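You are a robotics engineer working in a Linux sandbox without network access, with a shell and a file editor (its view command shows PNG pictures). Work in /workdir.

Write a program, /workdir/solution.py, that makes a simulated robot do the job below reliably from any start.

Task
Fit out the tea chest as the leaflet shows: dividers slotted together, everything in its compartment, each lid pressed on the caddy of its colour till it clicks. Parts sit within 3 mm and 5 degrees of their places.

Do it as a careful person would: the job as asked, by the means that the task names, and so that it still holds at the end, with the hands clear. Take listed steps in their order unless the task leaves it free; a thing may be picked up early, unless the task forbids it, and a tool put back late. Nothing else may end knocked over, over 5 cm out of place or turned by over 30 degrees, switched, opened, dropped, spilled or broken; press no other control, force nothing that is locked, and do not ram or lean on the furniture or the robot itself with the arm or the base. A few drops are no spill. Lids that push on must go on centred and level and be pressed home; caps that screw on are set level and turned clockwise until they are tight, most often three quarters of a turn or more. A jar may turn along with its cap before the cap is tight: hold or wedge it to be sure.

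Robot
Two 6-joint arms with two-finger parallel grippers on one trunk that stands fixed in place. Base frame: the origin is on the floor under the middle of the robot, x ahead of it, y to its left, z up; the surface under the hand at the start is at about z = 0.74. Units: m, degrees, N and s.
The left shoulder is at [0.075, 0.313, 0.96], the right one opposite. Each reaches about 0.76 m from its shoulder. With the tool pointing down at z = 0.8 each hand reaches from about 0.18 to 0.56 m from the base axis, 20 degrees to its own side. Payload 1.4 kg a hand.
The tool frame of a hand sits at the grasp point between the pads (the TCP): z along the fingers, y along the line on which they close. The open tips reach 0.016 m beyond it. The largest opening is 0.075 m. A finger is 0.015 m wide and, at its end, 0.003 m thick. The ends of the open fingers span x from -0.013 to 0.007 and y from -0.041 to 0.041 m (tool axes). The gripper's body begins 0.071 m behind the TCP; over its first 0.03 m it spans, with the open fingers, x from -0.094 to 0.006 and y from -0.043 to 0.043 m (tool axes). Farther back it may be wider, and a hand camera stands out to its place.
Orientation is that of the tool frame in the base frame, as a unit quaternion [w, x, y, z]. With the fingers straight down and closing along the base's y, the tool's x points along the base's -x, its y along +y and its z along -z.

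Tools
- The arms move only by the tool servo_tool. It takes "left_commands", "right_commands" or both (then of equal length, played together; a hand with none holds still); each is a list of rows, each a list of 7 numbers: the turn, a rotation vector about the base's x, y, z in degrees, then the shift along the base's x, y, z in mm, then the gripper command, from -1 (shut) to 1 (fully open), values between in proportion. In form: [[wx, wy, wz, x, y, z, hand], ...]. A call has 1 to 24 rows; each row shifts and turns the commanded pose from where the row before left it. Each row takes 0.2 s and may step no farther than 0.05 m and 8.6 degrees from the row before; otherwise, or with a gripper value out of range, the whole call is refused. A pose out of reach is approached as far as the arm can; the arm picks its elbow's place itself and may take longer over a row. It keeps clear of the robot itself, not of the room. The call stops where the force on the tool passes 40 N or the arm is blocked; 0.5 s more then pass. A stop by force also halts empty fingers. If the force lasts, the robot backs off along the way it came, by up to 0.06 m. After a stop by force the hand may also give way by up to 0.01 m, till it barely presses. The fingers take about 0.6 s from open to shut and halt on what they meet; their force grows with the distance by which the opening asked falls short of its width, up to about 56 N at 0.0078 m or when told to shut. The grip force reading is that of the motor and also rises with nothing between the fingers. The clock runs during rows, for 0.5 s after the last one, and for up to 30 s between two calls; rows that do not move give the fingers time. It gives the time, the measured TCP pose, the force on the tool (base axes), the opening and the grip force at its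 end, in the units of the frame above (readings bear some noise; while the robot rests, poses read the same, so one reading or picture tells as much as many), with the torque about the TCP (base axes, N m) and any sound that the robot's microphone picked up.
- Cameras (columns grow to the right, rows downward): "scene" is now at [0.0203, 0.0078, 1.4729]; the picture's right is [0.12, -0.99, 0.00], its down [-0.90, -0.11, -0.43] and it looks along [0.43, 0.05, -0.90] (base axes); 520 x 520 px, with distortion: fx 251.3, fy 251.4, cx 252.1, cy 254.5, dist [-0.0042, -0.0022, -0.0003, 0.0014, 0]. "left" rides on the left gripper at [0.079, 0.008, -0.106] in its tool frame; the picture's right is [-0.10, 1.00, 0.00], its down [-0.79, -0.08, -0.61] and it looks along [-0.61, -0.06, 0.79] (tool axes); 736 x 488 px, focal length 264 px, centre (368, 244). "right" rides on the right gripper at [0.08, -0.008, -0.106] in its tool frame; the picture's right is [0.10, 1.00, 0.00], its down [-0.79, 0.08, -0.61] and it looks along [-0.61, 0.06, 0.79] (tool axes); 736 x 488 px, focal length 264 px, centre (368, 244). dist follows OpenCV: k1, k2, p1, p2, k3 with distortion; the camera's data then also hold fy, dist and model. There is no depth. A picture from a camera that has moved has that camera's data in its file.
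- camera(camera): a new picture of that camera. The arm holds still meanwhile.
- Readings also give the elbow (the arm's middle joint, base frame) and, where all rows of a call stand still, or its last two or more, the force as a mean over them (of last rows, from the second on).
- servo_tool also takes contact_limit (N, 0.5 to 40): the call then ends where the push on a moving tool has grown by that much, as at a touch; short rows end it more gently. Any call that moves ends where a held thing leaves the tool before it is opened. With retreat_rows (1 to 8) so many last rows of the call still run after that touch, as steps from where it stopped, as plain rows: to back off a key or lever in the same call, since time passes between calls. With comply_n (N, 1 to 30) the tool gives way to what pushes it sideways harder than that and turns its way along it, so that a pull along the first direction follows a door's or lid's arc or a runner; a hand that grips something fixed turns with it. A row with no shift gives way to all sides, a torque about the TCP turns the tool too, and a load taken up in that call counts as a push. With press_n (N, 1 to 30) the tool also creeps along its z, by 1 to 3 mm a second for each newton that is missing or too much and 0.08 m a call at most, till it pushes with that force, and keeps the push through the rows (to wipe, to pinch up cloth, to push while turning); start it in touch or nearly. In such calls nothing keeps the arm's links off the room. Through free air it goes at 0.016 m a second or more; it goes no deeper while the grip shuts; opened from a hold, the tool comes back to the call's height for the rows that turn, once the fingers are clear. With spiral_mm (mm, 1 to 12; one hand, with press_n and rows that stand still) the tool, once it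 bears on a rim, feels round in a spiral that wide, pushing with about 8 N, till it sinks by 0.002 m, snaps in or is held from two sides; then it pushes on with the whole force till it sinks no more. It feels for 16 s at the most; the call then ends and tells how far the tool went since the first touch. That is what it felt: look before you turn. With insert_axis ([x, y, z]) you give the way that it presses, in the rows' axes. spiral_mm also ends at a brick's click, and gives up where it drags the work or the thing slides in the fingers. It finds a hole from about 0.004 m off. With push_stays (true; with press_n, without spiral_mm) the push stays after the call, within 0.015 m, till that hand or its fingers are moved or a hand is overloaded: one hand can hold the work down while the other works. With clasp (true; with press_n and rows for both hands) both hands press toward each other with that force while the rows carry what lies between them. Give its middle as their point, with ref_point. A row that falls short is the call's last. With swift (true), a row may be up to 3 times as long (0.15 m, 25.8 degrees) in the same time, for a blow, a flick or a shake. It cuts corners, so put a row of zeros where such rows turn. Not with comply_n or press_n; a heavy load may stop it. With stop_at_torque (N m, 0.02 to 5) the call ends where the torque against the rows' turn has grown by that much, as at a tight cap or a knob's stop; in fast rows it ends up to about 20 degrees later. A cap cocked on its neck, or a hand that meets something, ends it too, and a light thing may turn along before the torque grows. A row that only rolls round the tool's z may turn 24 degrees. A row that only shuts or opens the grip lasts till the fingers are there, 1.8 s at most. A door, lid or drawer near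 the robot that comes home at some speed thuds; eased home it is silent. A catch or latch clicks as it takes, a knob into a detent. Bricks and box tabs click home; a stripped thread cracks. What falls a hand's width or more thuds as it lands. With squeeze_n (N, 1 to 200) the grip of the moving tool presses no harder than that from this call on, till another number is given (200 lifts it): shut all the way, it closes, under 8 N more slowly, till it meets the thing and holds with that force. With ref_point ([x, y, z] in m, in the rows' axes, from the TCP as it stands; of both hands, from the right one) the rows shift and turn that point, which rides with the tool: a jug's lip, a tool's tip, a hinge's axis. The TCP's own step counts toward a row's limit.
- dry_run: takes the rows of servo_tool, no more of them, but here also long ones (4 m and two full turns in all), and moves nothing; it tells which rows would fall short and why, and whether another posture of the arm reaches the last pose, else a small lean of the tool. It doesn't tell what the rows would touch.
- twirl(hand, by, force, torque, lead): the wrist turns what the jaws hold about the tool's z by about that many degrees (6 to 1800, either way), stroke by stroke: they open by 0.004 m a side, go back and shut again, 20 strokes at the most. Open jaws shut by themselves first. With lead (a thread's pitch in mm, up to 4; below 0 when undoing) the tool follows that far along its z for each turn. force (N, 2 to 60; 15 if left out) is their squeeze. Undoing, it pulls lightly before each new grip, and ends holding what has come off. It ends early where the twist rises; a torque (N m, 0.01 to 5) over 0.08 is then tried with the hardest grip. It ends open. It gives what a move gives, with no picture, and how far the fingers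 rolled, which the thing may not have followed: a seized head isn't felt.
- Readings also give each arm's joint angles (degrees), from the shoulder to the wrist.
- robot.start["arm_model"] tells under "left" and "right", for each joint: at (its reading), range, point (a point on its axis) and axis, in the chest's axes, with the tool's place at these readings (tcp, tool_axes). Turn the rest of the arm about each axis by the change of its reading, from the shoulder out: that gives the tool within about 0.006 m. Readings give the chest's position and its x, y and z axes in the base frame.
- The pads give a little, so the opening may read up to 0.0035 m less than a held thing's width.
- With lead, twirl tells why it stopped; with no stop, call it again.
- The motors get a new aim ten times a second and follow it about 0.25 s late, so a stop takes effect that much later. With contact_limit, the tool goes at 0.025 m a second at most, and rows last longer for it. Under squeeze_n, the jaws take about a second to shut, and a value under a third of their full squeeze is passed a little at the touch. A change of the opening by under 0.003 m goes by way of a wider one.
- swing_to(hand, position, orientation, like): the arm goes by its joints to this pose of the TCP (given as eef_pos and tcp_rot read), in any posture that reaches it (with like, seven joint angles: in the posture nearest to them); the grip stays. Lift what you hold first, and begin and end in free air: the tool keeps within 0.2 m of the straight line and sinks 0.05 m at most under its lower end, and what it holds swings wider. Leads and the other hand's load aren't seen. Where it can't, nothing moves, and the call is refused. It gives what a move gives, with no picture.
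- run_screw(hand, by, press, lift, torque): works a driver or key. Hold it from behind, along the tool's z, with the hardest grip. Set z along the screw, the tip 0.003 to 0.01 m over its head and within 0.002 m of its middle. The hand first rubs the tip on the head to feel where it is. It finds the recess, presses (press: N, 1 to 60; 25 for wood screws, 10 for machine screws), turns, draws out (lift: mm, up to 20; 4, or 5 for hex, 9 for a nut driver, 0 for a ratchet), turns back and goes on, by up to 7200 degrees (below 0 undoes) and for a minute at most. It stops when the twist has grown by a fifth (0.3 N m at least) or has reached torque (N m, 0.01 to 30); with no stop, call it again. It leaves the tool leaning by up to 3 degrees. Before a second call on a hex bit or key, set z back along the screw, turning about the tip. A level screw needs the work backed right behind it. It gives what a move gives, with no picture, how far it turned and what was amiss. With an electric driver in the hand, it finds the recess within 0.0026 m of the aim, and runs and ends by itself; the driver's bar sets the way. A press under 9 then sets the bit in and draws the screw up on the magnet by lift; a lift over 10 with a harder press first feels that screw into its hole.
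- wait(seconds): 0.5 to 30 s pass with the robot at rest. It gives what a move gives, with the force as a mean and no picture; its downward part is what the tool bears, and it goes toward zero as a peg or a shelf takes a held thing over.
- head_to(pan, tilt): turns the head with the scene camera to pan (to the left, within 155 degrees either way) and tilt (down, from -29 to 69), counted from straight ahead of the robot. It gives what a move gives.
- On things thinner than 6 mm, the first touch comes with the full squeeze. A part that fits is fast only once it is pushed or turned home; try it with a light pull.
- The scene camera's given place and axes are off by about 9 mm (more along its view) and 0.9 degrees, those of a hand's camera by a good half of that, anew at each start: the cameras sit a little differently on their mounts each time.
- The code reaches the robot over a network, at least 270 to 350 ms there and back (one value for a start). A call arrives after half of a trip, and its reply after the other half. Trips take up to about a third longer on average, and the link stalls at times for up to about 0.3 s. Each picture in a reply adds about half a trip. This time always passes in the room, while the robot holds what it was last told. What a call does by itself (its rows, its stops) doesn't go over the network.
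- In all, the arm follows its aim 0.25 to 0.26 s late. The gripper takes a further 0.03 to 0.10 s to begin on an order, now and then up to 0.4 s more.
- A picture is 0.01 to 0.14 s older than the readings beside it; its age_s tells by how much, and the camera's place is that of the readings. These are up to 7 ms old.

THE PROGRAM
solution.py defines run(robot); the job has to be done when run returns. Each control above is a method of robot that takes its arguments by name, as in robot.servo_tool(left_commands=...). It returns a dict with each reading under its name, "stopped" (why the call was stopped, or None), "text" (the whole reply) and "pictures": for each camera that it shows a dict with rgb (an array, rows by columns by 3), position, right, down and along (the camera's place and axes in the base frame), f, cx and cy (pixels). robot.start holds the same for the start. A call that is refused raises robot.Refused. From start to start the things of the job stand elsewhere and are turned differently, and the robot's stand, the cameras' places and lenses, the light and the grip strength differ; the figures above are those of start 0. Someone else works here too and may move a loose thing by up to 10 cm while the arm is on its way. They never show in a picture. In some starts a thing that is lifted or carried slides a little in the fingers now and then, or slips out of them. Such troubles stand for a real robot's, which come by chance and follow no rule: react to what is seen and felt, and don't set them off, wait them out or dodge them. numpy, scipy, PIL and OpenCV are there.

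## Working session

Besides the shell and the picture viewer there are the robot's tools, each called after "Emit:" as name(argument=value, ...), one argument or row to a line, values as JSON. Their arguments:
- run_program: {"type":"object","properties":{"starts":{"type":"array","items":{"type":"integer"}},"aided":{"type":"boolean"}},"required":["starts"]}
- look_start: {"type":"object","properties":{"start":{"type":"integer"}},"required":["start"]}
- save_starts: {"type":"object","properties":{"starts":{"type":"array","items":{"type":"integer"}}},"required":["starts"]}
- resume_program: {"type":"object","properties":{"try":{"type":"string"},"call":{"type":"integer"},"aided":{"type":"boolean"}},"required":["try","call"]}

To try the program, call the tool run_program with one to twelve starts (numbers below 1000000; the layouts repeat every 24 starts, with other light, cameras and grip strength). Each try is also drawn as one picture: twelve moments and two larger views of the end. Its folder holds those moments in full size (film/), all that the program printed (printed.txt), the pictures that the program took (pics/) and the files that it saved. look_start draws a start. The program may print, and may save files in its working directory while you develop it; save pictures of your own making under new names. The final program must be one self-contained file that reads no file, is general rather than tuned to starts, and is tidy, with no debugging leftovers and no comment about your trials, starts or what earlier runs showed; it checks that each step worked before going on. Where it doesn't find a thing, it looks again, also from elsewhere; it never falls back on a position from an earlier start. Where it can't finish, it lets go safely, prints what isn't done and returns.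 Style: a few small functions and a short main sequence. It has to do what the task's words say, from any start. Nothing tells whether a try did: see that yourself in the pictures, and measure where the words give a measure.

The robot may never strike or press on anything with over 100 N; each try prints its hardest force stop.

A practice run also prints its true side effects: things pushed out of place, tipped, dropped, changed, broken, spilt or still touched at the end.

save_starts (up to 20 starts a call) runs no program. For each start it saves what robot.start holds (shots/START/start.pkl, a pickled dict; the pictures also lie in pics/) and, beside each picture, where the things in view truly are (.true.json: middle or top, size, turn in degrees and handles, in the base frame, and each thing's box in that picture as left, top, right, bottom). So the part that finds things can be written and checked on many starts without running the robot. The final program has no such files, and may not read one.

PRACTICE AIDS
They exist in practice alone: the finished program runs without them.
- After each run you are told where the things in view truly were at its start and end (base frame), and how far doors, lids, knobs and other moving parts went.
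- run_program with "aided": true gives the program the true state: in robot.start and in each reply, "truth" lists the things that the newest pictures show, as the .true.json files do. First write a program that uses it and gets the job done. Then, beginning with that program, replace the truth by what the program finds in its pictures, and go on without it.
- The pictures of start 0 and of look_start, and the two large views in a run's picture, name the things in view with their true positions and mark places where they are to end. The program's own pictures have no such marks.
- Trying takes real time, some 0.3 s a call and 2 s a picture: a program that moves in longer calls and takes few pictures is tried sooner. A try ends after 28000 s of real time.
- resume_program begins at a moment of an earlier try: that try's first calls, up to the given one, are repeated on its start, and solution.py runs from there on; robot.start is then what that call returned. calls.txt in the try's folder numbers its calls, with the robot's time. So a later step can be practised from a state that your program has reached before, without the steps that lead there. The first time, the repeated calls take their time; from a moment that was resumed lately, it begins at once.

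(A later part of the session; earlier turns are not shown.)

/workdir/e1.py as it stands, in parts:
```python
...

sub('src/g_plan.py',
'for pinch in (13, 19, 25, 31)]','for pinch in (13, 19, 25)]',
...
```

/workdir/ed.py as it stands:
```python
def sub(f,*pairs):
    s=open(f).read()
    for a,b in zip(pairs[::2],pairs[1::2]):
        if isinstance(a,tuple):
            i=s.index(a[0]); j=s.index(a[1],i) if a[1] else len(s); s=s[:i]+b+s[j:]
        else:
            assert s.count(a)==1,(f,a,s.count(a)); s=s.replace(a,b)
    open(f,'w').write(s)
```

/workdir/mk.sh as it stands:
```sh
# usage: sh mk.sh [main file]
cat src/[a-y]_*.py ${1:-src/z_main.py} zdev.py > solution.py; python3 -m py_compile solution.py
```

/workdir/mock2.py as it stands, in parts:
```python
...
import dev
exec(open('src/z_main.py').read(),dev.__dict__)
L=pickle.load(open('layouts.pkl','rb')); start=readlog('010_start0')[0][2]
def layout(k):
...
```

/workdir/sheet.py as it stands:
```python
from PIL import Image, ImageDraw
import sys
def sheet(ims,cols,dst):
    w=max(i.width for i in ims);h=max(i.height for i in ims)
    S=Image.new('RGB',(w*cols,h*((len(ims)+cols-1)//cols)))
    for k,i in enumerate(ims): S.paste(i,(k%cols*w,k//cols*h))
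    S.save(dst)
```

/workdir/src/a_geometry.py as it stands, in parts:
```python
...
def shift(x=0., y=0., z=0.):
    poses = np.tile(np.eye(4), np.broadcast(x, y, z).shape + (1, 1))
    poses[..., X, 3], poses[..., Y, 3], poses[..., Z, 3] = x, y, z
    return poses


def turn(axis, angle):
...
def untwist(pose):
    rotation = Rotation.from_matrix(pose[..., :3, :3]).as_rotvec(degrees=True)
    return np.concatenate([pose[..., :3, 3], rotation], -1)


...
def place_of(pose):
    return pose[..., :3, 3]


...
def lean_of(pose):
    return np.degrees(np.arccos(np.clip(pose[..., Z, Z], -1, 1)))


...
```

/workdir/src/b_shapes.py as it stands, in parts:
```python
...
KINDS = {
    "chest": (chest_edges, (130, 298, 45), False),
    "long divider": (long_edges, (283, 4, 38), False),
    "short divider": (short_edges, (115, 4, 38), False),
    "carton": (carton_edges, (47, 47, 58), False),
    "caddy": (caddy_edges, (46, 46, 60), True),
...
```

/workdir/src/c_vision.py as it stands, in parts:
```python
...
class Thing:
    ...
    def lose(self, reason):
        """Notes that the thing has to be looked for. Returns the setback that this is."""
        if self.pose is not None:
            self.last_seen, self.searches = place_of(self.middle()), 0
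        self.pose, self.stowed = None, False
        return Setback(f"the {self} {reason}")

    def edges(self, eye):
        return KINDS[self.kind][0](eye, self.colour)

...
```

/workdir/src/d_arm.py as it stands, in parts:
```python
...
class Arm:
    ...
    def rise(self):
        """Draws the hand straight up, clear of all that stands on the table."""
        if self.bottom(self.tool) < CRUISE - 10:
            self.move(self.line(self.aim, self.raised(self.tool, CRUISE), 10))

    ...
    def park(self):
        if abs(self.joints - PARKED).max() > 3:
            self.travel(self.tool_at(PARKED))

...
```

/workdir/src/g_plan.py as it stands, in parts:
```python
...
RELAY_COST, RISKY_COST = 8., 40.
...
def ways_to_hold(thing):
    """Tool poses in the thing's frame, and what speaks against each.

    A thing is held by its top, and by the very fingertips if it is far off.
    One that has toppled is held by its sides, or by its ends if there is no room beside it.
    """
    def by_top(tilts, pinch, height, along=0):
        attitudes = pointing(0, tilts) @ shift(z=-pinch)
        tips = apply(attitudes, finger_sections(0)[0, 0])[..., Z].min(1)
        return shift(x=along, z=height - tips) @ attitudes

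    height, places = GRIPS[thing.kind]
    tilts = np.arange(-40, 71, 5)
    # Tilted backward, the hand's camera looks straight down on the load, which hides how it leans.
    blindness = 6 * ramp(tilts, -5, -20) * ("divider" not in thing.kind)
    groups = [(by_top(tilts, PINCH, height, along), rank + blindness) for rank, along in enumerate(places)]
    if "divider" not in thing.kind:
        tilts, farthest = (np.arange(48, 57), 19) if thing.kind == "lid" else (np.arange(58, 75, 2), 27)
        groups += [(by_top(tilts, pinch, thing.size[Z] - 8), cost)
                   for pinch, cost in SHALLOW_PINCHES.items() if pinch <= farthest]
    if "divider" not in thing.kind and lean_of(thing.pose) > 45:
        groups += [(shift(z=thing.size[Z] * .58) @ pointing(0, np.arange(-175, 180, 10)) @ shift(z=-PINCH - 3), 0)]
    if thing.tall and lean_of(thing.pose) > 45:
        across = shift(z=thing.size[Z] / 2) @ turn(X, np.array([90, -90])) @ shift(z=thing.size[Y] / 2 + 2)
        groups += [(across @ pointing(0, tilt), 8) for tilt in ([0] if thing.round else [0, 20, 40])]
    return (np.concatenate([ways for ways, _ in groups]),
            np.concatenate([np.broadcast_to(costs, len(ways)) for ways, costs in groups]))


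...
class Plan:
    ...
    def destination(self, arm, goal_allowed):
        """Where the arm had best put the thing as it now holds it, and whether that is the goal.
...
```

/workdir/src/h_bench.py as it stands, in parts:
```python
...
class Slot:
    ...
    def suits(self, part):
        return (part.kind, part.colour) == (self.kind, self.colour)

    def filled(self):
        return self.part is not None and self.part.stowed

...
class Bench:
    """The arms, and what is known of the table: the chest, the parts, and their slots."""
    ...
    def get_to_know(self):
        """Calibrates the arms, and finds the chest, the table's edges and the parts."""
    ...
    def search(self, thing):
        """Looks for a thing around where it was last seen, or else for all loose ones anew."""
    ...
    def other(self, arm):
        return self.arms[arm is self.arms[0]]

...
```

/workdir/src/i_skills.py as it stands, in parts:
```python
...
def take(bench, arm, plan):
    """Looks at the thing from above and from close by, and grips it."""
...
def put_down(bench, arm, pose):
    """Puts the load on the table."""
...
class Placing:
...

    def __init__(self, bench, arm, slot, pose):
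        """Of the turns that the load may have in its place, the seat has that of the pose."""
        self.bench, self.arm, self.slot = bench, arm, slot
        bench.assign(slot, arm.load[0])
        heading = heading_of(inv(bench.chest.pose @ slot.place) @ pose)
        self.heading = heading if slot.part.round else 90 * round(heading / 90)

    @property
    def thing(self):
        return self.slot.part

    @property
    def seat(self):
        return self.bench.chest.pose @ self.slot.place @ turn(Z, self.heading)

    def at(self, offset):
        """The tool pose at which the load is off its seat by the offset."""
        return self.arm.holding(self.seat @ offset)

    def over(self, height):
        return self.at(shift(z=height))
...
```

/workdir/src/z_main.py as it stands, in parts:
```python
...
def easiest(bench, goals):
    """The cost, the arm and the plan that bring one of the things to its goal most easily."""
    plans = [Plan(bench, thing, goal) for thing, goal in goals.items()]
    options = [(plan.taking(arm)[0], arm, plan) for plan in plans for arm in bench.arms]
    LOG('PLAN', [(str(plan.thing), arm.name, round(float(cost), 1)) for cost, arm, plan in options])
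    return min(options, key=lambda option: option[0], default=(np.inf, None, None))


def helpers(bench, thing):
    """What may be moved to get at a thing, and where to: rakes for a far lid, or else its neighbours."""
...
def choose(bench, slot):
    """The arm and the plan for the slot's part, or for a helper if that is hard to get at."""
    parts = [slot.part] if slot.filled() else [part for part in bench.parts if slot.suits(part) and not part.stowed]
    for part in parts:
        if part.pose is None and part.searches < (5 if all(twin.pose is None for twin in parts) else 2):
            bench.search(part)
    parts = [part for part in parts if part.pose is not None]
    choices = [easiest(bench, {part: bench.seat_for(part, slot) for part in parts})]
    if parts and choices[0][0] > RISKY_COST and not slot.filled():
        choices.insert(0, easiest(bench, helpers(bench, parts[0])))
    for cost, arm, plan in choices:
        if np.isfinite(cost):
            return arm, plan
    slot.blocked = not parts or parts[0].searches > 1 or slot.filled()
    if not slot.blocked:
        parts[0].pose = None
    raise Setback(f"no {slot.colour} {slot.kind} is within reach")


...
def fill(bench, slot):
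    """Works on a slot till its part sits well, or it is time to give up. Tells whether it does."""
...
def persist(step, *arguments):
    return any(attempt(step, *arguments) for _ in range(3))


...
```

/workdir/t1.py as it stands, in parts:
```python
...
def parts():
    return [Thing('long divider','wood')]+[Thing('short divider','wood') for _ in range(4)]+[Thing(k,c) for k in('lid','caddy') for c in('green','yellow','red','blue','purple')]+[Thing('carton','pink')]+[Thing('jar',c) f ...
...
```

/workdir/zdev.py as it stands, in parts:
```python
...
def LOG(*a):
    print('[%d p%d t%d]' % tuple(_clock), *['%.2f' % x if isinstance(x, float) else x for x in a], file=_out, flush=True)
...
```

```bash
cd /workdir; V=1 timeout 500 python3 mock2.py 23 15 4 19 2>&1 | grep -e "PLAN.*lid" -e "take .* lid" -e "^[0-9]" -A0 | grep -v '^--' | cut -c1-330; python3 - <<'E'
import sys; sys.argv=sys.argv[:1]
from mock2 import *
for k in (23,15): print([(str(t),place_of(t.pose).round()) for t in layout(k) if t.kind in('lid','caddy')])
E
grep -h -e "PLAN.*green lid" -e "take green lid" runs/021_start95/out.txt runs/020_start47/out.txt runs/020_start71/out.txt
```

```text
PLAN [('green lid', 'left', inf), ('green lid', 'right', 30.2)]
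take green lid right 30.17 tilt 54.00 54.00 at [ 759. -405.  740.    0.    0.    0.]
PLAN [('green lid', 'left', 5.3), ('green lid', 'right', 7.2)]
take green lid left 5.35 tilt 25.00 25.00 at [378.5  63.  740.    0.    0.   50. ]
PLAN [('red lid', 'left', 29.3), ('red lid', 'right', 4.3)]
take red lid right 4.31 tilt 20.00 20.00 at [ 443.  -281.5  740.     0.     0.     0. ]
PLAN [('blue lid', 'left', 34.1), ('blue lid', 'right', 4.1)]
take blue lid right 4.14 tilt 15.00 15.00 at [ 299.42 -371.13  740.      0.      0.      0.  ]
PLAN [('purple lid', 'left', inf), ('purple lid', 'right', 4.0)]
take purple lid right 4.02 tilt 15.00 15.00 at [ 404.63 -417.49  740.      0.      0.      0.  ]
23 [514. -67.] wolo:l29(51@-60)>29(27) wosh:r39(13)>39(53) wosh:l34(23)>34(28) wosh:l24(35)>24(37) wosh:l14(47)>14(36) grca:r29(50)>29(22) yeca:r24(62)>24(26) reca:r24(26)>24(46) blca:r14(46)>14(29) puca:r29(22)>29(63) grcl:r53(6)>53(43),l24(53)>24(41) **yeli: recl:r19(55)>19(29) blcl:r14(27)>14(29) pucl:r14(56)>14(32) pica:l29(
PLAN [('green lid', 'left', inf), ('green lid', 'right', 4.9)]
take green lid right 4.94 tilt 30.00 30.00 at [ 400. -573.  743.    0.    0.    0.]
PLAN [('yellow lid', 'left', 13.3), ('yellow lid', 'right', 4.6)]
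take yellow lid right 4.58 tilt 20.00 20.00 at [ 320. -293.  742.    0.    0.    0.]
PLAN [('red lid', 'left', inf), ('red lid', 'right', 4.2)]
take red lid right 4.15 tilt 20.00 20.00 at [ 462.   -354.02  740.      0.      0.      0.  ]
PLAN [('blue lid', 'left', inf), ('blue lid', 'right', 4.0)]
take blue lid right 4.00 tilt 15.00 15.00 at [ 371.19 -501.19  740.      0.      0.      0.  ]
15 [ 514. -117.] wolo:r24(30@-59)>24(37) wosh:r24(24)>24(66) wosh:r39(13)>39(54) wosh:l29(28)>29(17) wosh:l24(36)>24(41) grca:r24(36)>24(27) yeca:r24(37)>24(44) reca:r34(29)>34(71) blca:r14(35)>14(32) puca:r71(7)>71(27),r19(59)>19(43) grcl:r29(58)>29(42) yecl:r19(24)>19(27) recl:r19(62)>19(41) blcl:r14(58)>14(32) **puli: pica:l4
PLAN [('green lid', 'left', inf), ('green lid', 'right', inf)]
PLAN [('green lid', 'left', inf), ('green lid', 'right', inf)]
PLAN [('green lid', 'left', inf), ('green lid', 'right', 29.1)]
take green lid right 29.13 tilt 54.00 54.00 at [ 760.38 -359.33  740.      0.      0.      0.  ]
PLAN [('green lid', 'left', 5.5), ('green lid', 'right', 7.3)]
take green lid left 5.49 tilt 25.00 25.00 at [378.5  63.  740.    0.    0.   40. ]
PLAN [('blue lid', 'left', inf), ('blue lid', 'right', 4.1)]
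take blue lid right 4.07 tilt 20.00 20.00 at [ 474.   -605.45  740.      0.      0.      0.  ]
PLAN [('purple lid', 'left', inf), ('purple lid', 'right', 3.9)]
take purple lid right 3.89 tilt 15.00 15.00 at [ 523.11 -530.84  740.      0.      0.      0.  ]
4 [514. -67.] wolo:l29(51@-60)>29(27) wosh:r39(13)>39(53) wosh:l34(23)>34(28) wosh:l24(35)>24(37) wosh:l14(47)>14(36) grca:r39(21)>39(52) yeca:r24(62)>24(26) reca:r24(29)>24(46) blca:r19(29)>19(41) puca:r19(28)>19(43) grcl:l4(36)>4(41),r69(32)>69(27),r53(9)>53(44),l24(57)>24(41) **yeli: **reli: blcl:r19(51)>19(41) pucl:r14(36)>1
PLAN [('green lid', 'left', inf), ('green lid', 'right', 8.4)]
take green lid right 8.42 tilt 35.00 35.00 at [ 511. -540.  748.    0.    0.    0.]
PLAN [('yellow lid', 'left', 15.6), ('yellow lid', 'right', 5.7)]
take yellow lid right 5.72 tilt 30.00 30.00 at [ 419. -196.  740.    0.    0.    0.]
PLAN [('red lid', 'left', 46.6), ('red lid', 'right', 5.2)]
take red lid right 5.16 tilt 30.00 30.00 at [ 357. -352.  740.    0.    0.    0.]
PLAN [('blue lid', 'left', inf), ('blue lid', 'right', 20.7)]
take blue lid right 20.66 tilt 50.00 50.00 at [ 730. -470.  740.    0.    0.    0.]
PLAN [('blue lid', 'left', 13.9), ('blue lid', 'right', 4.8)]
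take blue lid right 4.82 tilt 25.00 25.00 at [428.5  13.  740.    0.    0.   40. ]
PLAN [('purple lid', 'left', inf), ('purple lid', 'right', 4.6)]
take purple lid right 4.56 tilt 25.00 25.00 at [ 504.56 -454.49  740.      0.      0.      0.  ]
19 [ 564. -117.] wolo:r24(33@-115)>24(22) wosh:r34(24)>34(67) wosh:r44(4)>44(61) wosh:l39(30)>39(15) wosh:l29(42)>29(21) grca:r34(57)>34(28) yeca:r64(24)>64(27),r29(65)>29(28) reca:r69(13)>69(30),r29(72)>29(43) blca:r29(41)>29(49) puca:r24(42)>24(37) grcl:r34(70)>34(24) yecl:r29(41)>29(24) recl:r29(23)>29(41) blcl:r49(4)>49(49),
[('green caddy', array([ 395., -522.,  745.])), ('yellow caddy', array([ 496., -487.,  748.])), ('red caddy', array([ 600., -467.,  748.])), ('blue caddy', array([ 316., -487.,  745.])), ('purple caddy', array([ 586., -574.,  740.])), ('green lid', array([ 759., -405.,  740.])), ('red lid', array([ 443., -281.,  740.])), ('blue lid', array([ 299., -371.,  740.])), ('purple lid', array([ 405., -417.,  740.]))]
[('green caddy', array([ 600., -432.,  748.])), ('yellow caddy', array([ 521., -610.,  740.])), ('red caddy', array([ 611., -552.,  748.])), ('blue caddy', array([ 525., -513.,  748.])), ('purple caddy', array([ 775., -535.,  740.])), ('green lid', array([ 400., -573.,  743.])), ('yellow lid', array([ 320., -293.,  742.])), ('red lid', array([ 462., -354.,  740.])), ('blue lid', array([ 371., -501.,  740.]))]
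[345 p116 t629] PLAN [('green lid', 'left', inf), ('green lid', 'right', 49.4)]
[347 p117 t634] take green lid right 46.24 tilt 54.67 55.00 at [ 767.34 -396.64  737.18   -0.01    0.33   -2.39]
[56 p25 t123] PLAN [('green lid', 'left', inf), ('green lid', 'right', inf)]
[66 p27 t171] PLAN [('green lid', 'left', inf), ('green lid', 'right', inf)]
[89 p29 t228] PLAN [('green lid', 'left', inf), ('green lid', 'right', 20.6)]
[91 p30 t234] take green lid right 20.29 tilt 53.54 54.00 at [ 744.43 -423.16  736.84    0.12    0.44    0.98]
[56 p25 t127] PLAN [('green lid', 'left', inf), ('green lid', 'right', inf)]
[66 p27 t178] PLAN [('green lid', 'left', inf), ('green lid', 'right', inf)]
[94 p29 t242] PLAN [('green lid', 'left', inf), ('green lid', 'right', 21.1)]
[96 p30 t248] take green lid right 20.66 tilt 53.10 54.00 at [ 743.23 -420.55  736.63    0.21    0.87    6.09]
```

```bash
cd /workdir; cat > /tmp/e.py <<'E'
from ed import sub
sub('src/c_vision.py','''    def edges(self, eye):
        return KINDS''','''    @property
    def toppled(self):
        return lean_of(self.pose) > 45

    def edges(self, eye):
        return KINDS''')
s=open('src/g_plan.py').read().replace('lean_of(thing.pose) > 45','thing.toppled').replace('8., 40.','8., 36.'); open('src/g_plan.py','w').write(s)
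sub('src/z_main.py','''    if parts and choices[0][0] > RISKY_COST and not slot.filled():
        choices.insert(0, easiest(bench, helpers(bench, parts[0])))
''','''    if parts and not slot.filled():
        if choices[0][0] >= (RISKY_COST if slot.kind == "lid" or parts[0].toppled else np.inf):
            choices.insert(0, easiest(bench, helpers(bench, parts[0])))
''')
E
python3 /tmp/e.py; V=1 timeout 500 python3 mock2.py 15 2>&1 | grep -e "PLAN" -e "take " -e destination | tail -32 | cut -c1-200
```

```text
destination True [ 541.5 -173.   798.     0.    -0.    50. ] tilt 15.00 margin 33.43
PLAN []
PLAN [('pink carton', 'left', 12.0), ('pink carton', 'right', inf)]
take pink carton left 11.99 tilt 5.00 5.00 at [455. 379. 740.   0.   0.  88.]
destination False [378.5  13.  740.   -0.   -0.  -30. ] tilt 5.00 margin 35.73
PLAN [('pink carton', 'left', 12.3), ('pink carton', 'right', 3.7)]
take pink carton right 3.69 tilt 10.00 10.00 at [378.5  13.  740.    0.    0.  -30. ]
destination True [ 485.5 -117.   748.     0.    -0.     0. ] tilt 10.00 margin 35.94
PLAN [('amber jar', 'left', 13.4), ('amber jar', 'right', inf), ('amber jar', 'left', 10.4), ('amber jar', 'right', 13.3)]
take amber jar left 10.38 tilt 5.00 5.00 at [309. 308. 743.   0.   0.  -2.]
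destination False [378.5  13.  740.   -0.   -0.  -40. ] tilt 5.00 margin 35.57
PLAN [('amber jar', 'left', 13.4), ('amber jar', 'right', inf), ('amber jar', 'left', 10.7), ('amber jar', 'right', 2.1)]
take amber jar right 2.15 tilt 15.00 15.00 at [378.5  13.  740.    0.    0.  -40. ]
destination True [ 485.5 -229.   748.     0.    -0.    10. ] tilt 15.00 margin 50.94
PLAN [('white jar', 'left', 23.9), ('white jar', 'right', inf), ('white jar', 'left', 11.5), ('white jar', 'right', inf)]
take white jar left 11.53 tilt 40.00 40.00 at [384. 414. 740.   0.   0. 176.]
destination True [ 485.5 -173.   748.    -0.    -0.   -50. ] tilt 40.00 margin 20.18
PLAN [('white jar', 'left', 23.4), ('white jar', 'right', inf)]
take white jar left 23.43 tilt 24.81 105.00 at [627.99 354.02 761.     2.2  126.27 126.27]
destination False [393.   -26.89 761.    90.73  52.38 -90.73] tilt 15.00 margin 35.75
PLAN [('white jar', 'left', 14.8), ('white jar', 'right', 14.1)]
take white jar right 14.10 tilt 45.00 45.00 at [393.   -26.88 761.    90.73  52.38 -90.73]
destination False [ 378.5 -247.   740.     0.    -0.   100. ] tilt 45.00 margin 34.96
PLAN [('white jar', 'left', 10.4), ('white jar', 'right', 3.1)]
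take white jar right 3.13 tilt 5.00 5.00 at [ 378.5 -247.   740.     0.     0.   100. ]
destination True [485.5 -61.  748.   -0.    0.  130. ] tilt 5.00 margin 21.24
PLAN [('amber jar', 'left', 13.6), ('amber jar', 'right', inf)]
take amber jar left 13.55 tilt 50.00 50.00 at [ 718.  272.  740.   -0.   -0. -174.]
destination False [378.5 -52.  740.   -0.    0.  -50. ] tilt 50.00 margin 47.83
PLAN [('amber jar', 'left', 2.4), ('amber jar', 'right', 3.0)]
take amber jar left 2.40 tilt 20.00 20.00 at [378.5 -52.  740.    0.    0.  -50. ]
destination True [485.5  -5.  748.   -0.    0.  -40. ] tilt 20.00 margin 43.38
```

```bash
cd /workdir; cat > m_end_tail.py <<'E'


def bring(bench, thing, goal):
    for _ in range(5):
        try:
            for arm in bench.arms: arm.rise(); arm.tried = []
            if thing.pose is None: bench.search(thing)
            cost, arm, plan = easiest(bench, {thing: goal})
            if np.isinf(cost): return LOG('CANNOT')
            bench.other(arm).park()
            take(bench, arm, plan)
            pose, final = plan.destination(arm, True)
            LOG('destination', final, untwist(pose))
            put_down(bench, arm, pose)
            if final: return
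        except Setback as s: LOG('SETBACK', s); persist(withdraw, bench)


def run(robot):
    bench = Bench(robot)
    bench.get_to_know()
    bench.ready = lambda slot: True
    c = bench.chest.pose
    caddies = sorted([p for p in bench.parts if p.kind == 'caddy' and p.pose is not None], key=lambda p: abs(p.pose[X, 3] - 600))
    lying = lambda x, y, h: c @ shift(x, y, 23) @ turn(Z, h) @ turn(X, 90) @ shift(z=-30)
    for k, thing in enumerate(caddies[:2]):
        h = 180 * (k + int(robot.start['left_eef_pos'][0] * 1e4) % 2)
        bring(bench, thing, lying(-150, 0, 60))
        bring(bench, thing, lying(-94, 0, h))
        if k:
            jars = sorted([p for p in bench.parts if p.kind == 'jar' and p.pose is not None], key=lambda p: p.pose[X, 3] + 999 * p.toppled)
            bring(bench, jars[0], c @ shift(-102, 62, 0))
        LOG('TEST', thing)
        thing.lose('test')
        fill(bench, next(s for s in bench.slots if s.suits(thing)))
    persist(withdraw, bench)
E
cat src/z_main.py m_end_tail.py > m_end.py; sh mk.sh m_end.py
```

```text
(no output)
```

Emit:
run_program(
  starts=[48,51,53,76],
)

```text
start 48: the program ran to its end; ended at 546 s after 246 calls; force stops 0; side effects: none; picture: runs/022_start48/film.png
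truly, at the start (base frame, m): long divider middle [0.488, 0.246, 0.767], turned 0.0 degrees; short divider middle [0.408, 0.288, 0.767], turned 0.0 degrees; short divider middle [0.408, 0.338, 0.767], turned 0.0 degrees; short divider middle [0.408, 0.388, 0.767], turned 0.0 degrees; short divider middle [0.408, 0.438, 0.767], turned 0.0 degrees; green tea caddy middle [0.598, -0.463, 0.77], turned -98.0 degrees; yellow tea caddy middle [0.489, -0.365, 0.778], turned -10.0 degrees; red tea caddy middle [0.619, -0.389, 0.778], turned -2.0 degrees; blue tea caddy middle [0.776, -0.388, 0.77], turned -66.0 degrees; purple tea caddy middle [0.528, -0.239, 0.778], turned -90.0 degrees; honey jar middle [0.736, 0.432, 0.769], turned -40.0 degrees; creamer jar middle [0.404, 0.542, 0.769], turned -80.0 degrees; pink sugar carton middle [0.528, 0.323, 0.777], turned -145.0 degrees; creamer jar middle [0.704, 0.258, 0.769], turned -47.0 degrees; honey jar middle [0.585, 0.536, 0.769], turned 177.0 degrees; green caddy lid middle [0.352, -0.421, 0.753], turned -90.0 degrees
truly, at the end (base frame, m): long divider middle [0.488, 0.246, 0.767], turned 0.0 degrees; short divider middle [0.408, 0.288, 0.767], turned 0.0 degrees; short divider middle [0.408, 0.338, 0.767], turned 0.0 degrees; short divider middle [0.408, 0.388, 0.767], turned 0.0 degrees; short divider middle [0.408, 0.438, 0.767], turned 0.0 degrees; green tea caddy middle [0.54, 0.142, 0.778], turned -40.0 degrees; yellow tea caddy middle [0.489, -0.365, 0.778], turned -10.0 degrees; red tea caddy middle [0.538, 0.03, 0.778], turned 91.0 degrees; blue tea caddy middle [0.776, -0.388, 0.77], turned -66.0 degrees; purple tea caddy middle [0.528, -0.239, 0.778], turned -90.0 degrees; honey jar middle [0.736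, 0.432, 0.769], turned -40.0 degrees; creamer jar middle [0.406, 0.096, 0.769], turned -123.0 degrees; pink sugar carton middle [0.528, 0.323, 0.777], turned -145.0 degrees; creamer jar middle [0.704, 0.258, 0.769], turned -47.0 degrees; honey jar middle [0.585, 0.536, 0.769], turned 177.0 degrees; green caddy lid middle [0.352, -0.421, 0.753], turned -90.0 degrees
Setback: the red caddy is not where it was.

start 51: the program ran to its end; ended at 460 s after 204 calls; force stops 0; side effects: none; picture: runs/022_start51/film.png
truly, at the start (base frame, m): long divider middle [0.488, 0.246, 0.767], turned 0.0 degrees; short divider middle [0.408, 0.288, 0.767], turned 0.0 degrees; short divider middle [0.408, 0.338, 0.767], turned 0.0 degrees; short divider middle [0.408, 0.388, 0.767], turned 0.0 degrees; short divider middle [0.408, 0.438, 0.767], turned 0.0 degrees; green tea caddy middle [0.614, -0.34, 0.778], turned -122.0 degrees; yellow tea caddy middle [0.614, -0.482, 0.77], turned -59.0 degrees; red tea caddy middle [0.518, -0.337, 0.778], turned -7.0 degrees; blue tea caddy middle [0.773, -0.363, 0.77], turned 75.0 degrees; purple tea caddy middle [0.305, -0.218, 0.77], turned 155.0 degrees; honey jar middle [0.501, 0.524, 0.769], turned -33.0 degrees; creamer jar middle [0.53, 0.432, 0.777], turned -15.0 degrees; pink sugar carton middle [0.671, 0.439, 0.773], turned -97.0 degrees; creamer jar middle [0.57, 0.345, 0.777], turned -144.0 degrees; honey jar middle [0.394, 0.538, 0.769], turned 171.0 degrees; green caddy lid middle [0.424, -0.341, 0.756], turned -131.0 degrees
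truly, at the end (base frame, m): long divider middle [0.488, 0.246, 0.767], turned 0.0 degrees; short divider middle [0.408, 0.288, 0.767], turned 0.0 degrees; short divider middle [0.408, 0.338, 0.767], turned 0.0 degrees; short divider middle [0.408, 0.388, 0.767], turned 0.0 degrees; short divider middle [0.408, 0.438, 0.767], turned 0.0 degrees; green tea caddy middle [0.54, 0.145, 0.778], turned -106.0 degrees; yellow tea caddy middle [0.54, 0.089, 0.778], turned -102.0 degrees; red tea caddy middle [0.518, -0.337, 0.778], turned -7.0 degrees; blue tea caddy middle [0.773, -0.363, 0.77], turned 75.0 degrees; purple tea caddy middle [0.305, -0.218, 0.77], turned 155.0 degrees; honey jar middle [0.501, 0.524, 0.769], turned -33.0 degrees; creamer jar middle [0.53, 0.432, 0.777], turned -15.0 degrees; pink sugar carton middle [0.671, 0.439, 0.773], turned -97.0 degrees; creamer jar middle [0.57, 0.345, 0.777], turned -144.0 degrees; honey jar middle [0.41, 0.103, 0.769], turned 121.0 degrees; green caddy lid middle [0.424, -0.341, 0.756], turned -131.0 degrees

start 53: the program ran to its end; ended at 833 s after 384 calls; force stops 0; side effects: tin green is still touched; picture: runs/022_start53/film.png
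truly, at the start (base frame, m): long divider middle [0.488, 0.346, 0.767], turned 0.0 degrees; short divider middle [0.408, 0.388, 0.767], turned 0.0 degrees; short divider middle [0.408, 0.438, 0.767], turned 0.0 degrees; short divider middle [0.408, 0.488, 0.767], turned 0.0 degrees; short divider middle [0.408, 0.538, 0.767], turned 0.0 degrees; green tea caddy middle [0.597, -0.282, 0.778], turned 75.0 degrees; yellow tea caddy middle [0.617, -0.388, 0.77], turned -6.0 degrees; red tea caddy middle [0.724, -0.317, 0.77], turned -52.0 degrees; blue tea caddy middle [0.787, -0.172, 0.77], turned -126.0 degrees; purple tea caddy middle [0.368, 0.172, 0.77], turned 99.0 degrees; honey jar middle [0.51, 0.491, 0.777], turned -24.0 degrees; creamer jar middle [0.625, 0.489, 0.777], turned -67.0 degrees; pink sugar carton middle [0.641, 0.623, 0.769], turned 132.0 degrees; creamer jar middle [0.489, 0.627, 0.769], turned -9.0 degrees; honey jar middle [0.562, 0.629, 0.761], turned -1.0 degrees; green caddy lid middle [0.476, -0.301, 0.756], turned -33.0 degrees
truly, at the end (base frame, m): long divider middle [0.488, 0.346, 0.767], turned 0.0 degrees; short divider middle [0.408, 0.388, 0.767], turned 0.0 degrees; short divider middle [0.408, 0.438, 0.767], turned 0.0 degrees; short divider middle [0.408, 0.488, 0.767], turned 0.0 degrees; short divider middle [0.408, 0.538, 0.767], turned 0.0 degrees; green tea caddy middle [0.542, 0.244, 0.781], turned -56.0 degrees; yellow tea caddy middle [0.423, 0.133, 0.763], turned -180.0 degrees; red tea caddy middle [0.724, -0.317, 0.77], turned -52.0 degrees; blue tea caddy middle [0.787, -0.172, 0.77], turned -126.0 degrees; purple tea caddy middle [0.339, 0.134, 0.77], turned 156.0 degrees; honey jar middle [0.51, 0.491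, 0.777], turned -24.0 degrees; creamer jar middle [0.625, 0.489, 0.777], turned -67.0 degrees; pink sugar carton middle [0.641, 0.623, 0.769], turned 132.0 degrees; creamer jar middle [0.412, 0.196, 0.769], turned -91.0 degrees; honey jar middle [0.562, 0.629, 0.761], turned -1.0 degrees; green caddy lid middle [0.476, -0.301, 0.756], turned -33.0 degrees
Setback: the green caddy was missed.
    return _nx.concatenate(arrs, 0, dtype=dtype, casting=casting)
           ~~~~~~~~~~~~~~~^^^^^^^^^^^^^^^^^^^^^^^^^^^^^^^^^^^^^^^
ValueError: need at least one array to concatenate

start 76: the program ran to its end; ended at 756 s after 343 calls; force stops 0; side effects: none; picture: runs/022_start76/film.png
truly, at the start (base frame, m): long divider middle [0.488, 0.146, 0.767], turned 0.0 degrees; short divider middle [0.408, 0.188, 0.767], turned 0.0 degrees; short divider middle [0.408, 0.238, 0.767], turned 0.0 degrees; short divider middle [0.408, 0.288, 0.767], turned 0.0 degrees; short divider middle [0.408, 0.338, 0.767], turned 0.0 degrees; green tea caddy middle [0.691, -0.223, 0.77], turned 119.0 degrees; yellow tea caddy middle [0.454, -0.443, 0.778], turned -63.0 degrees; red tea caddy middle [0.577, -0.522, 0.775], turned -5.0 degrees; blue tea caddy middle [0.6, -0.297, 0.778], turned -90.0 degrees; purple tea caddy middle [0.314, -0.291, 0.774], turned -30.0 degrees; honey jar middle [0.639, 0.252, 0.777], turned 25.0 degrees; creamer jar middle [0.614, 0.352, 0.777], turned -128.0 degrees; pink sugar carton middle [0.531, 0.3, 0.777], turned 116.0 degrees; creamer jar middle [0.462, 0.434, 0.769], turned -130.0 degrees; honey jar middle [0.685, 0.473, 0.769], turned -117.0 degrees; green caddy lid middle [0.779, -0.393, 0.748], turned -116.0 degrees
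truly, at the end (base frame, m): long divider middle [0.488, 0.146, 0.767], turned 0.0 degrees; short divider middle [0.408, 0.188, 0.767], turned 0.0 degrees; short divider middle [0.408, 0.238, 0.767], turned 0.0 degrees; short divider middle [0.408, 0.288, 0.767], turned 0.0 degrees; short divider middle [0.408, 0.338, 0.767], turned 0.0 degrees; green tea caddy middle [0.691, -0.223, 0.77], turned 119.0 degrees; yellow tea caddy middle [0.454, -0.443, 0.778], turned -63.0 degrees; red tea caddy middle [0.425, -0.069, 0.763], turned 0.0 degrees; blue tea caddy middle [0.541, -0.123, 0.778], turned 109.0 degrees; purple tea caddy middle [0.314, -0.291, 0.774], turned -30.0 degrees; honey jar middle [0.639, 0.252, 0.777], turned 25.0 degrees; creamer jar middle [0.614, 0.352, 0.777], turned -128.0 degrees; pink sugar carton middle [0.531, 0.3, 0.777], turned 116.0 degrees; creamer jar middle [0.338, -0.003, 0.769], turned -132.0 degrees; honey jar middle [0.685, 0.473, 0.769], turned -117.0 degrees; green caddy lid middle [0.779, -0.393, 0.748], turned -116.0 degrees
Setback: the red caddy is not to be seen.
```

```bash
cd /workdir; cat > ov.sh <<'E'
# ov.sh run [from]: overview
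grep -h -e SETBACK -e " take " -e destination -e FAILED -e DONE -e TEXT -e "search " -e gripped -e TEST -e CANNOT -e Error -e "line " runs/$1/out.txt | awk -v a=${2:-0} -v b=${3:-99999} '{n=substr($1,2)+0} (n>=a&&n<=b)||n==0' | sed -E 's/([0-9])\.[0-9]*/\1/g; s/  +/ /g; s/\[ /[/g; s/ p[0-9]+ t[0-9]+\]/]/' | cut -c1-${W:-130}
E
for k in 48 53 76; do echo == $k; sh ov.sh 022_start$k; done
```

```text
== 48
[59] take red caddy right 21 tilt 72 72 at [608 -389 746 -0 -0 -7]
[61] SETBACK the red caddy is not where it was
[70] search red caddy [606 -388 747 -0 0 -9]
[72] take red caddy right 21 tilt 72 72 at [608 -389 746 -0 -0 -7]
[79] gripped red caddy 41 [0 -0 1 0 -0 0]
[79] destination True [327 49 763 31 84 -15]
[86] take red caddy right 16 tilt 10 90 at [329 49 765 35 84 -10]
[90] gripped red caddy 59 [0 -0 1 0 -0 0]
[90] destination True [409 64 763 89 -8 7]
[94] TEST red caddy
[103] search red caddy [381 64 764 87 16 -18 ]
[105] take red caddy right 12 tilt 46 45 at [380 65 762 89 14 -16]
[109] gripped red caddy 44 [-1 0 0 0 -0 0]
[109] destination False [367 -30 740 -0 -0 140 ] tilt 44 margin 41
[117] SETBACK the red caddy is not where it was
[128] search red caddy [330 60 740 0 -0 8]
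[130] take red caddy left 1 tilt 24 25 at [330 61 740 0 0 7]
[134] gripped red caddy 43 [0 0 -1 -0 -0 0]
[134] destination True [531 33 748 0 0 -10 ] tilt 25 margin 38
[154] DONE red caddy at y = 0 mm 3 1
[157] take green caddy right 20 tilt 71 72 at [584 -463 738 0 0 7]
[163] gripped green caddy 41 [1 -0 0 -0 -0 0]
[163] destination True [327 49 763 31 84 -15]
[171] take green caddy left 16 tilt 1 90 at [324 40 767 36 83 -10 ]
[181] gripped green caddy 59 [1 -0 -0 0 0 -0]
[181] destination True [408 4 763 -89 -7 -8]
[188] take white jar left 0 tilt 4 5 at [398 544 738 0 0 7]
[194] gripped white jar 40 [-1 0 -0 -0 0 -0 ]
[194] destination True [401 96 740 -0 0 -40 ]
[199] TEST green caddy
[210] search green caddy [394 6 761 -2 124 128]
[212] take green caddy left 18 tilt 46 45 at [394 5 763 -0 -127 -126]
[216] gripped green caddy 45 [-0 0 -0 0 0 0]
[216] destination False [367 -32 740 0 0 -140 ] tilt 45 margin 18
[223] take green caddy left 2 tilt 19 20 at [365 -31 740 -0 0 -137]
[227] gripped green caddy 44 [-1 0 -0 -0 0 0 ]
[227] destination True [530 144 748 0 -0 -19] tilt 20 margin 47
[245] DONE green caddy at y = 112 mm 2 1
== 53
[57] take yellow caddy right 22 tilt 71 72 at [606 -390 739 -0 0 16]
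[63] gripped yellow caddy 43 [-0 0 -1 -0 0 -0]
[63] destination True [327 146 763 30 84 -15]
[73] take yellow caddy left 17 tilt 20 90 at [327 142 764 33 84 -12]
[77] gripped yellow caddy 59 [-0 1 -0 0 0 0]
[77] destination True [409 161 763 90 -0 -0]
[81] TEST yellow caddy
[92] search yellow caddy [412 162 764 88 6 -8]
[94] take red lid left 0 tilt 14 15 at [325 91 738 0 0 15]
[98] gripped red lid 47 [-0 0 -0 -0 0 0]
[98] destination False [368 261 740 0 0 0 ] tilt 15 margin 41
[105] take purple caddy left 3 tilt 24 25 at [362 178 738 0 0 -25]
[109] gripped purple caddy 44 [-0 0 -0 -0 -0 0]
[109] destination False [328 131 740 -0 0 -60 ] tilt 25 margin 36
[115] take purple caddy left 3 tilt 24 25 at [326 130 739 -0 0 -65]
[119] gripped purple caddy 44 [-0 0 -1 -0 0 -0]
[119] destination False [328 131 740 0 -0 -110 ] tilt 24 margin 28
[127] take purple caddy left 3 tilt 24 25 at [325 134 739 -0 0 -108]
[132] gripped purple caddy 44 [-0 1 -1 0 0 0]
[132] destination False [328 66 740 -0 0 -70 ] tilt 24 margin 46
[138] take purple caddy left 3 tilt 24 25 at [327 68 739 -0 0 -70]
[142] gripped purple caddy 44 [-0 0 -1 0 0 -0]
[142] destination False [328 196 740 0 0 -70 ] tilt 24 margin 33
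[149] take purple caddy left 3 tilt 24 25 at [326 197 739 -0 0 -70]
[153] gripped purple caddy 43 [0 1 0 -0 0 0]
[153] destination False [328 66 740 0 0 -120 ] tilt 24 margin 28
[160] take purple caddy left 3 tilt 24 25 at [325 68 740 -0 0 -121]
[164] gripped purple caddy 44 [-0 0 -0 -0 -0 -0]
[164] destination False [328 196 740 0 -0 70 ] tilt 25 margin 19
[172] take purple caddy left 3 tilt 24 25 at [330 197 740 -0 -0 73]
[176] gripped purple caddy 44 [-0 -0 -0 -0 0 -0]
[176] destination False [328 196 740 -0 0 -30 ] tilt 25 margin 27
[184] take purple caddy right 4 tilt 29 30 at [326 197 740 -0 0 -34]
[192] gripped purple caddy 43 [-0 -0 1 -0 -0 0]
[192] destination False [328 66 740 -0 0 50 ] tilt 30 margin 65
[200] take purple caddy left 4 tilt 24 25 at [329 61 738 -0 0 45 ]
[204] gripped purple caddy 44 [0 -0 -0 0 0 -0]
[204] destination False [328 131 740 0 -0 60 ] tilt 25 margin 19
[208] FAILED yellow caddy at y = 56 mm 10 False
[211] take green caddy right 53 tilt 71 72 at [587 -283 746 -0 0 -22]
[216] gripped green caddy 0 [-0 -1 -2 0 -0 0]
[217] SETBACK the green caddy was missed
[228] search green caddy [591 -272 748 -0 0 -16]
[230] take green caddy right 53 tilt 71 72 at [593 -272 746 -0 -0 -12]
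[234] gripped green caddy 0 [-0 -0 0 -0 -0 0]
[235] SETBACK the green caddy was missed
[244] search green caddy [600 -263 747 -0 0 -1 ]
[246] take green caddy right 53 tilt 71 72 at [602 -262 746 -0 -0 1]
[252] gripped green caddy 0 [2 -0 2 -0 -0 -0]
[253] SETBACK the green caddy was missed
[264] search green caddy [594 -254 747 -0 0 6]
[266] take green caddy right 53 tilt 71 72 at [596 -252 746 -0 -0 9]
[272] gripped green caddy 0 [0 -0 1 -0 -0 0]
[273] SETBACK the green caddy was missed
[284] search green caddy [594 -223 748 -0 0 -1]
[286] take green caddy right 54 tilt 71 72 at [595 -222 746 -0 -0 -0]
[290] gripped green caddy 0 [-0 -0 0 0 0 0]
[291] SETBACK the green caddy was missed
[302] search green caddy [612 -217 749 -0 0 8]
[305] take green caddy left 42 tilt 71 72 at [609 -217 746 0 0 11]
[310] gripped green caddy 0 [-0 0 -2 -0 0 0]
[311] SETBACK the green caddy was missed
[323] search green caddy [640 -229 748 3 15 21]
[323] CANNOT
[325] take white jar left 1 tilt 20 20 at [477 629 738 0 0 -4]
[331] gripped white jar 40 [-0 -0 -2 0 -0 -0]
[331] destination True [401 193 740 -0 -0 -40]
[337] TEST green caddy
[347] search green caddy [637 -230 746 -1 16 -7]
[349] take green caddy right 61 tilt 55 72 at [638 -232 745 -2 15 -10]
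[353] gripped green caddy 40 [0 0 0 -0 -0 -0]
[354] SETBACK the green caddy was missed
[365] search green caddy [645 -230 747 1 13 14]
[367] take green caddy right 61 tilt 61 72 at [642 -233 744 1 14 11]
[375] gripped green caddy 44 [-0 0 -1 -0 0 0]
[375] destination True [531 243 748 0 -0 79] tilt 71 margin 9
 File "solution.py", line 2138, in run
 File "solution.py", line 2111, in run
 File "solution.py", line 2024, in fill
 File "solution.py", line 2009, in attempt
 File "solution.py", line 2003, in advance
 File "solution.py", line 1970, in stow
 File "solution.py", line 1909, in set_down
 File "solution.py", line 1607, in look_at_chest
 File "solution.py", line 1597, in chest_in
 File "solution.py", line 618, in __init__
 outline = Outline(view, edges_of, start, solids)
 File "solution.py", line 543, in __init__
ValueError: need at least one array to concatenate
== 76
[58] take blue caddy right 20 tilt 71 72 at [594 -299 746 -0 -0 5]
[64] gripped blue caddy 42 [0 -0 -0 -0 -0 0]
[64] destination True [331 -54 763 31 84 -15]
[78] take blue caddy left 17 tilt 10 90 at [340 -46 780 33 85 -15]
[83] gripped blue caddy 59 [-0 0 -2 0 -0 0 ]
[83] destination True [413 -99 763 -89 -15 -15]
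[88] TEST blue caddy
[98] search blue caddy [412 -101 761 -8 -124 -122]
[100] take red lid right 1 tilt 19 20 at [354 -76 739 -0 0 -5]
[104] gripped red lid 47 [-0 -0 -0 -0 0 -0]
[104] destination False [372 60 740 0 0 50 ] tilt 19 margin 60
[110] take yellow lid right 1 tilt 24 25 at [320 -172 739 -0 0 -6]
[115] gripped yellow lid 47 [0 -0 -0 -0 -0 -0]
[115] destination False [372 -199 740 0 0 0 ] tilt 25 margin 36
[121] take blue caddy right 36 tilt 0 90 at [411 -98 763 -8 -123 -122]
[125] gripped blue caddy 59 [-0 -0 0 0 0 0]
[125] destination False [398 -84 763 -80 -46 46] tilt 0 margin 36
[132] take blue caddy left 12 tilt 55 35 at [396 -87 763 -81 -47 47]
[138] gripped blue caddy 44 [-0 0 -0 0 0 -0]
[138] destination False [372 -69 740 -0 -0 -150 ] tilt 35 margin 30
[148] take blue caddy right 0 tilt 15 15 at [371 -69 740 0 0 -150 ]
[152] gripped blue caddy 44 [-0 -0 -0 0 0 -0]
[152] destination True [535 -126 748 -0 -0 9] tilt 15 margin 36
[166] DONE blue caddy at y = -56 mm 5 0
[168] take red caddy right 14 tilt 58 74 at [569 -518 745 15 4 -27 ]
[172] gripped red caddy 44 [0 0 -1 0 -0 -0]
[172] destination True [331 -54 763 31 84 -15]
[179] take red caddy right 16 tilt 1 90 at [338 -48 765 36 83 -9]
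[184] gripped red caddy 58 [-0 -0 -1 0 0 0]
[184] destination True [413 -39 763 89 -7 7]
[191] take white jar left 0 tilt 10 10 at [459 431 735 0 -0 11]
[196] gripped white jar 40 [-0 -0 -2 0 -0 -0]
[196] destination True [405 -7 740 0 -0 -40]
[201] TEST red caddy
[212] search red caddy None
[212] SETBACK the red caddy is not to be seen
[238] search red caddy [418 -46 759 87 -6 4]
[240] take white jar right 0 tilt 10 10 at [403 -4 737 0 0 -9]
[245] gripped white jar 40 [-1 1 -2 -0 0 0]
[245] destination False [330 -69 740 0 0 40 ] tilt 9 margin 54
[251] take white jar right 0 tilt 10 10 at [332 -68 739 0 -0 39 ]
[255] gripped white jar 39 [0 0 -0 0 0 0]
[255] destination False [330 -69 740 0 0 -10 ] tilt 10 margin 50
[262] take white jar right 0 tilt 9 10 at [331 -69 739 -0 0 -8]
[268] gripped white jar 40 [-1 -0 -0 -0 0 0]
[268] destination False [330 -134 740 -0 0 30 ] tilt 10 margin 52
[274] take white jar right 0 tilt 10 10 at [330 -133 739 0 -0 30]
[278] gripped white jar 40 [1 -0 0 -0 -0 -0]
[278] destination False [331 -4 740 0 0 60 ] tilt 9 margin 47
[284] take white jar right 0 tilt 8 10 at [330 -2 737 0 1 60]
[290] gripped white jar 40 [-0 1 -0 0 -0 0]
[290] destination False [331 -4 740 0 -0 120 ] tilt 10 margin 41
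[298] take white jar right 0 tilt 10 10 at [331 -3 738 -0 0 120]
[305] gripped white jar 40 [0 -1 -0 -0 0 -0]
[305] destination False [330 -134 740 0 0 -20 ] tilt 9 margin 52
[311] take white jar right 0 tilt 10 10 at [332 -133 738 0 0 -20]
[315] gripped white jar 40 [-0 -0 -0 -0 -0 0]
[315] destination False [330 -134 740 0 0 -60 ] tilt 9 margin 26
[322] take white jar right 1 tilt 9 10 at [331 -135 738 -0 0 -59 ]
[326] gripped white jar 40 [-1 0 -0 0 0 0]
[326] destination False [330 -69 740 0 -0 130 ] tilt 9 margin 27
[333] take white jar right 1 tilt 9 10 at [332 -71 738 0 0 128]
[338] gripped white jar 40 [0 1 -0 0 -0 -0]
[338] destination False [331 -4 740 0 0 90 ] tilt 10 margin 46
[342] FAILED red caddy at y = 0 mm 10 False
```

```bash
cd /workdir; grep -h sight runs/022_start76/out.txt | head -4 | cut -c1-140; grep -h sight runs/022_start48/out.txt | head -4| cut -c1-140; cat sh.py; python3 - <<'E'
import cv2,numpy as np
fs=['022_start76/f028','022_start76/f029','021_start73/f096','022_start48/f027']
im=[cv2.imread(f'runs/{f}.jpg') for f in fs]
cv2.imwrite('v/a.png',np.vstack([np.hstack(im[:2]),np.hstack(im[2:])]))
E
```

```text
[58 p26 t132]   sight blue caddy [ 1.43  1.77 -2.11  0.14 -0.51  1.09] q 0.88 0.84 shown 0.38 [0.53 0.42 0.35 0.25 0.2  2.18]
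[60 p27 t134]   sight blue caddy [-1.02 -1.7  -0.3  -0.1   0.32 -0.05] q 0.85 0.90 shown 0.91 [0.36 0.32 0.32 0.17 0.26 2.3 ]
[78 p28 t179]   sight blue caddy [10.24  7.01 17.41  1.88  0.16 -1.22] q 0.80 0.90 shown 0.88 [0.46 0.34 0.62 0.46 2.82 0.32]
[80 p29 t181]   sight blue caddy [ 0.37  0.3  -0.97  2.83 -1.8  -0.23] q 0.80 0.88 shown 0.88 [0.44 0.34 0.52 0.43 2.72 0.35]
[59 p27 t132]   sight red caddy [ 0.35 -1.63  0.09 -0.37 -0.49  0.98] q 0.98 0.91 shown 0.34 [0.36 0.5  0.34 0.2  0.24 2.03]
[61 p28 t135]   sight red caddy [-0.14  0.06 -0.    0.08  0.18  0.  ] q 0.00 0.00 shown 0.00 [3.  3.  2.  0.4 0.4 4. ]
[72 p32 t162]   sight red caddy [ 2.32 -0.36 -0.41  0.05 -0.77  1.67] q 0.92 0.80 shown 0.41 [0.35 0.48 0.34 0.19 0.23 2.06]
[75 p33 t169]   sight red caddy [-4.34  0.07 -0.18  0.01  0.64  2.15] q 0.83 0.67 shown 0.92 [0.36 0.32 0.32 0.17 0.26 1.98]
import sys
from sheet import *
# sh.py run cols scale n n n  (f-pictures; n may be n:x0,y0,x1,y1)
run,cols,sc=sys.argv[1],int(sys.argv[2]),float(sys.argv[3]); ims=[]
import glob,os
for a in sys.argv[4:]:
    if '/' in a: run,a=a.split('/')
    n,_,box=a.partition(':'); f=f'runs/{run}/f{int(n):03d}.jpg'
    if not os.path.exists(f): f=[x for x in sorted(glob.glob(f'runs/{run}/pics/*.png'),key=lambda x:int(x.split('/')[-1].split('_')[0])) if '/000_' not in x][int(n)-1]
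    im=Image.open(f).convert('RGB')
    if box: im=im.crop(tuple(map(int,box.split(','))))
    ims.append(im.resize((int(im.width*sc),int(im.height*sc)),Image.BICUBIC))
sheet(ims,cols,'v/a.png')
```

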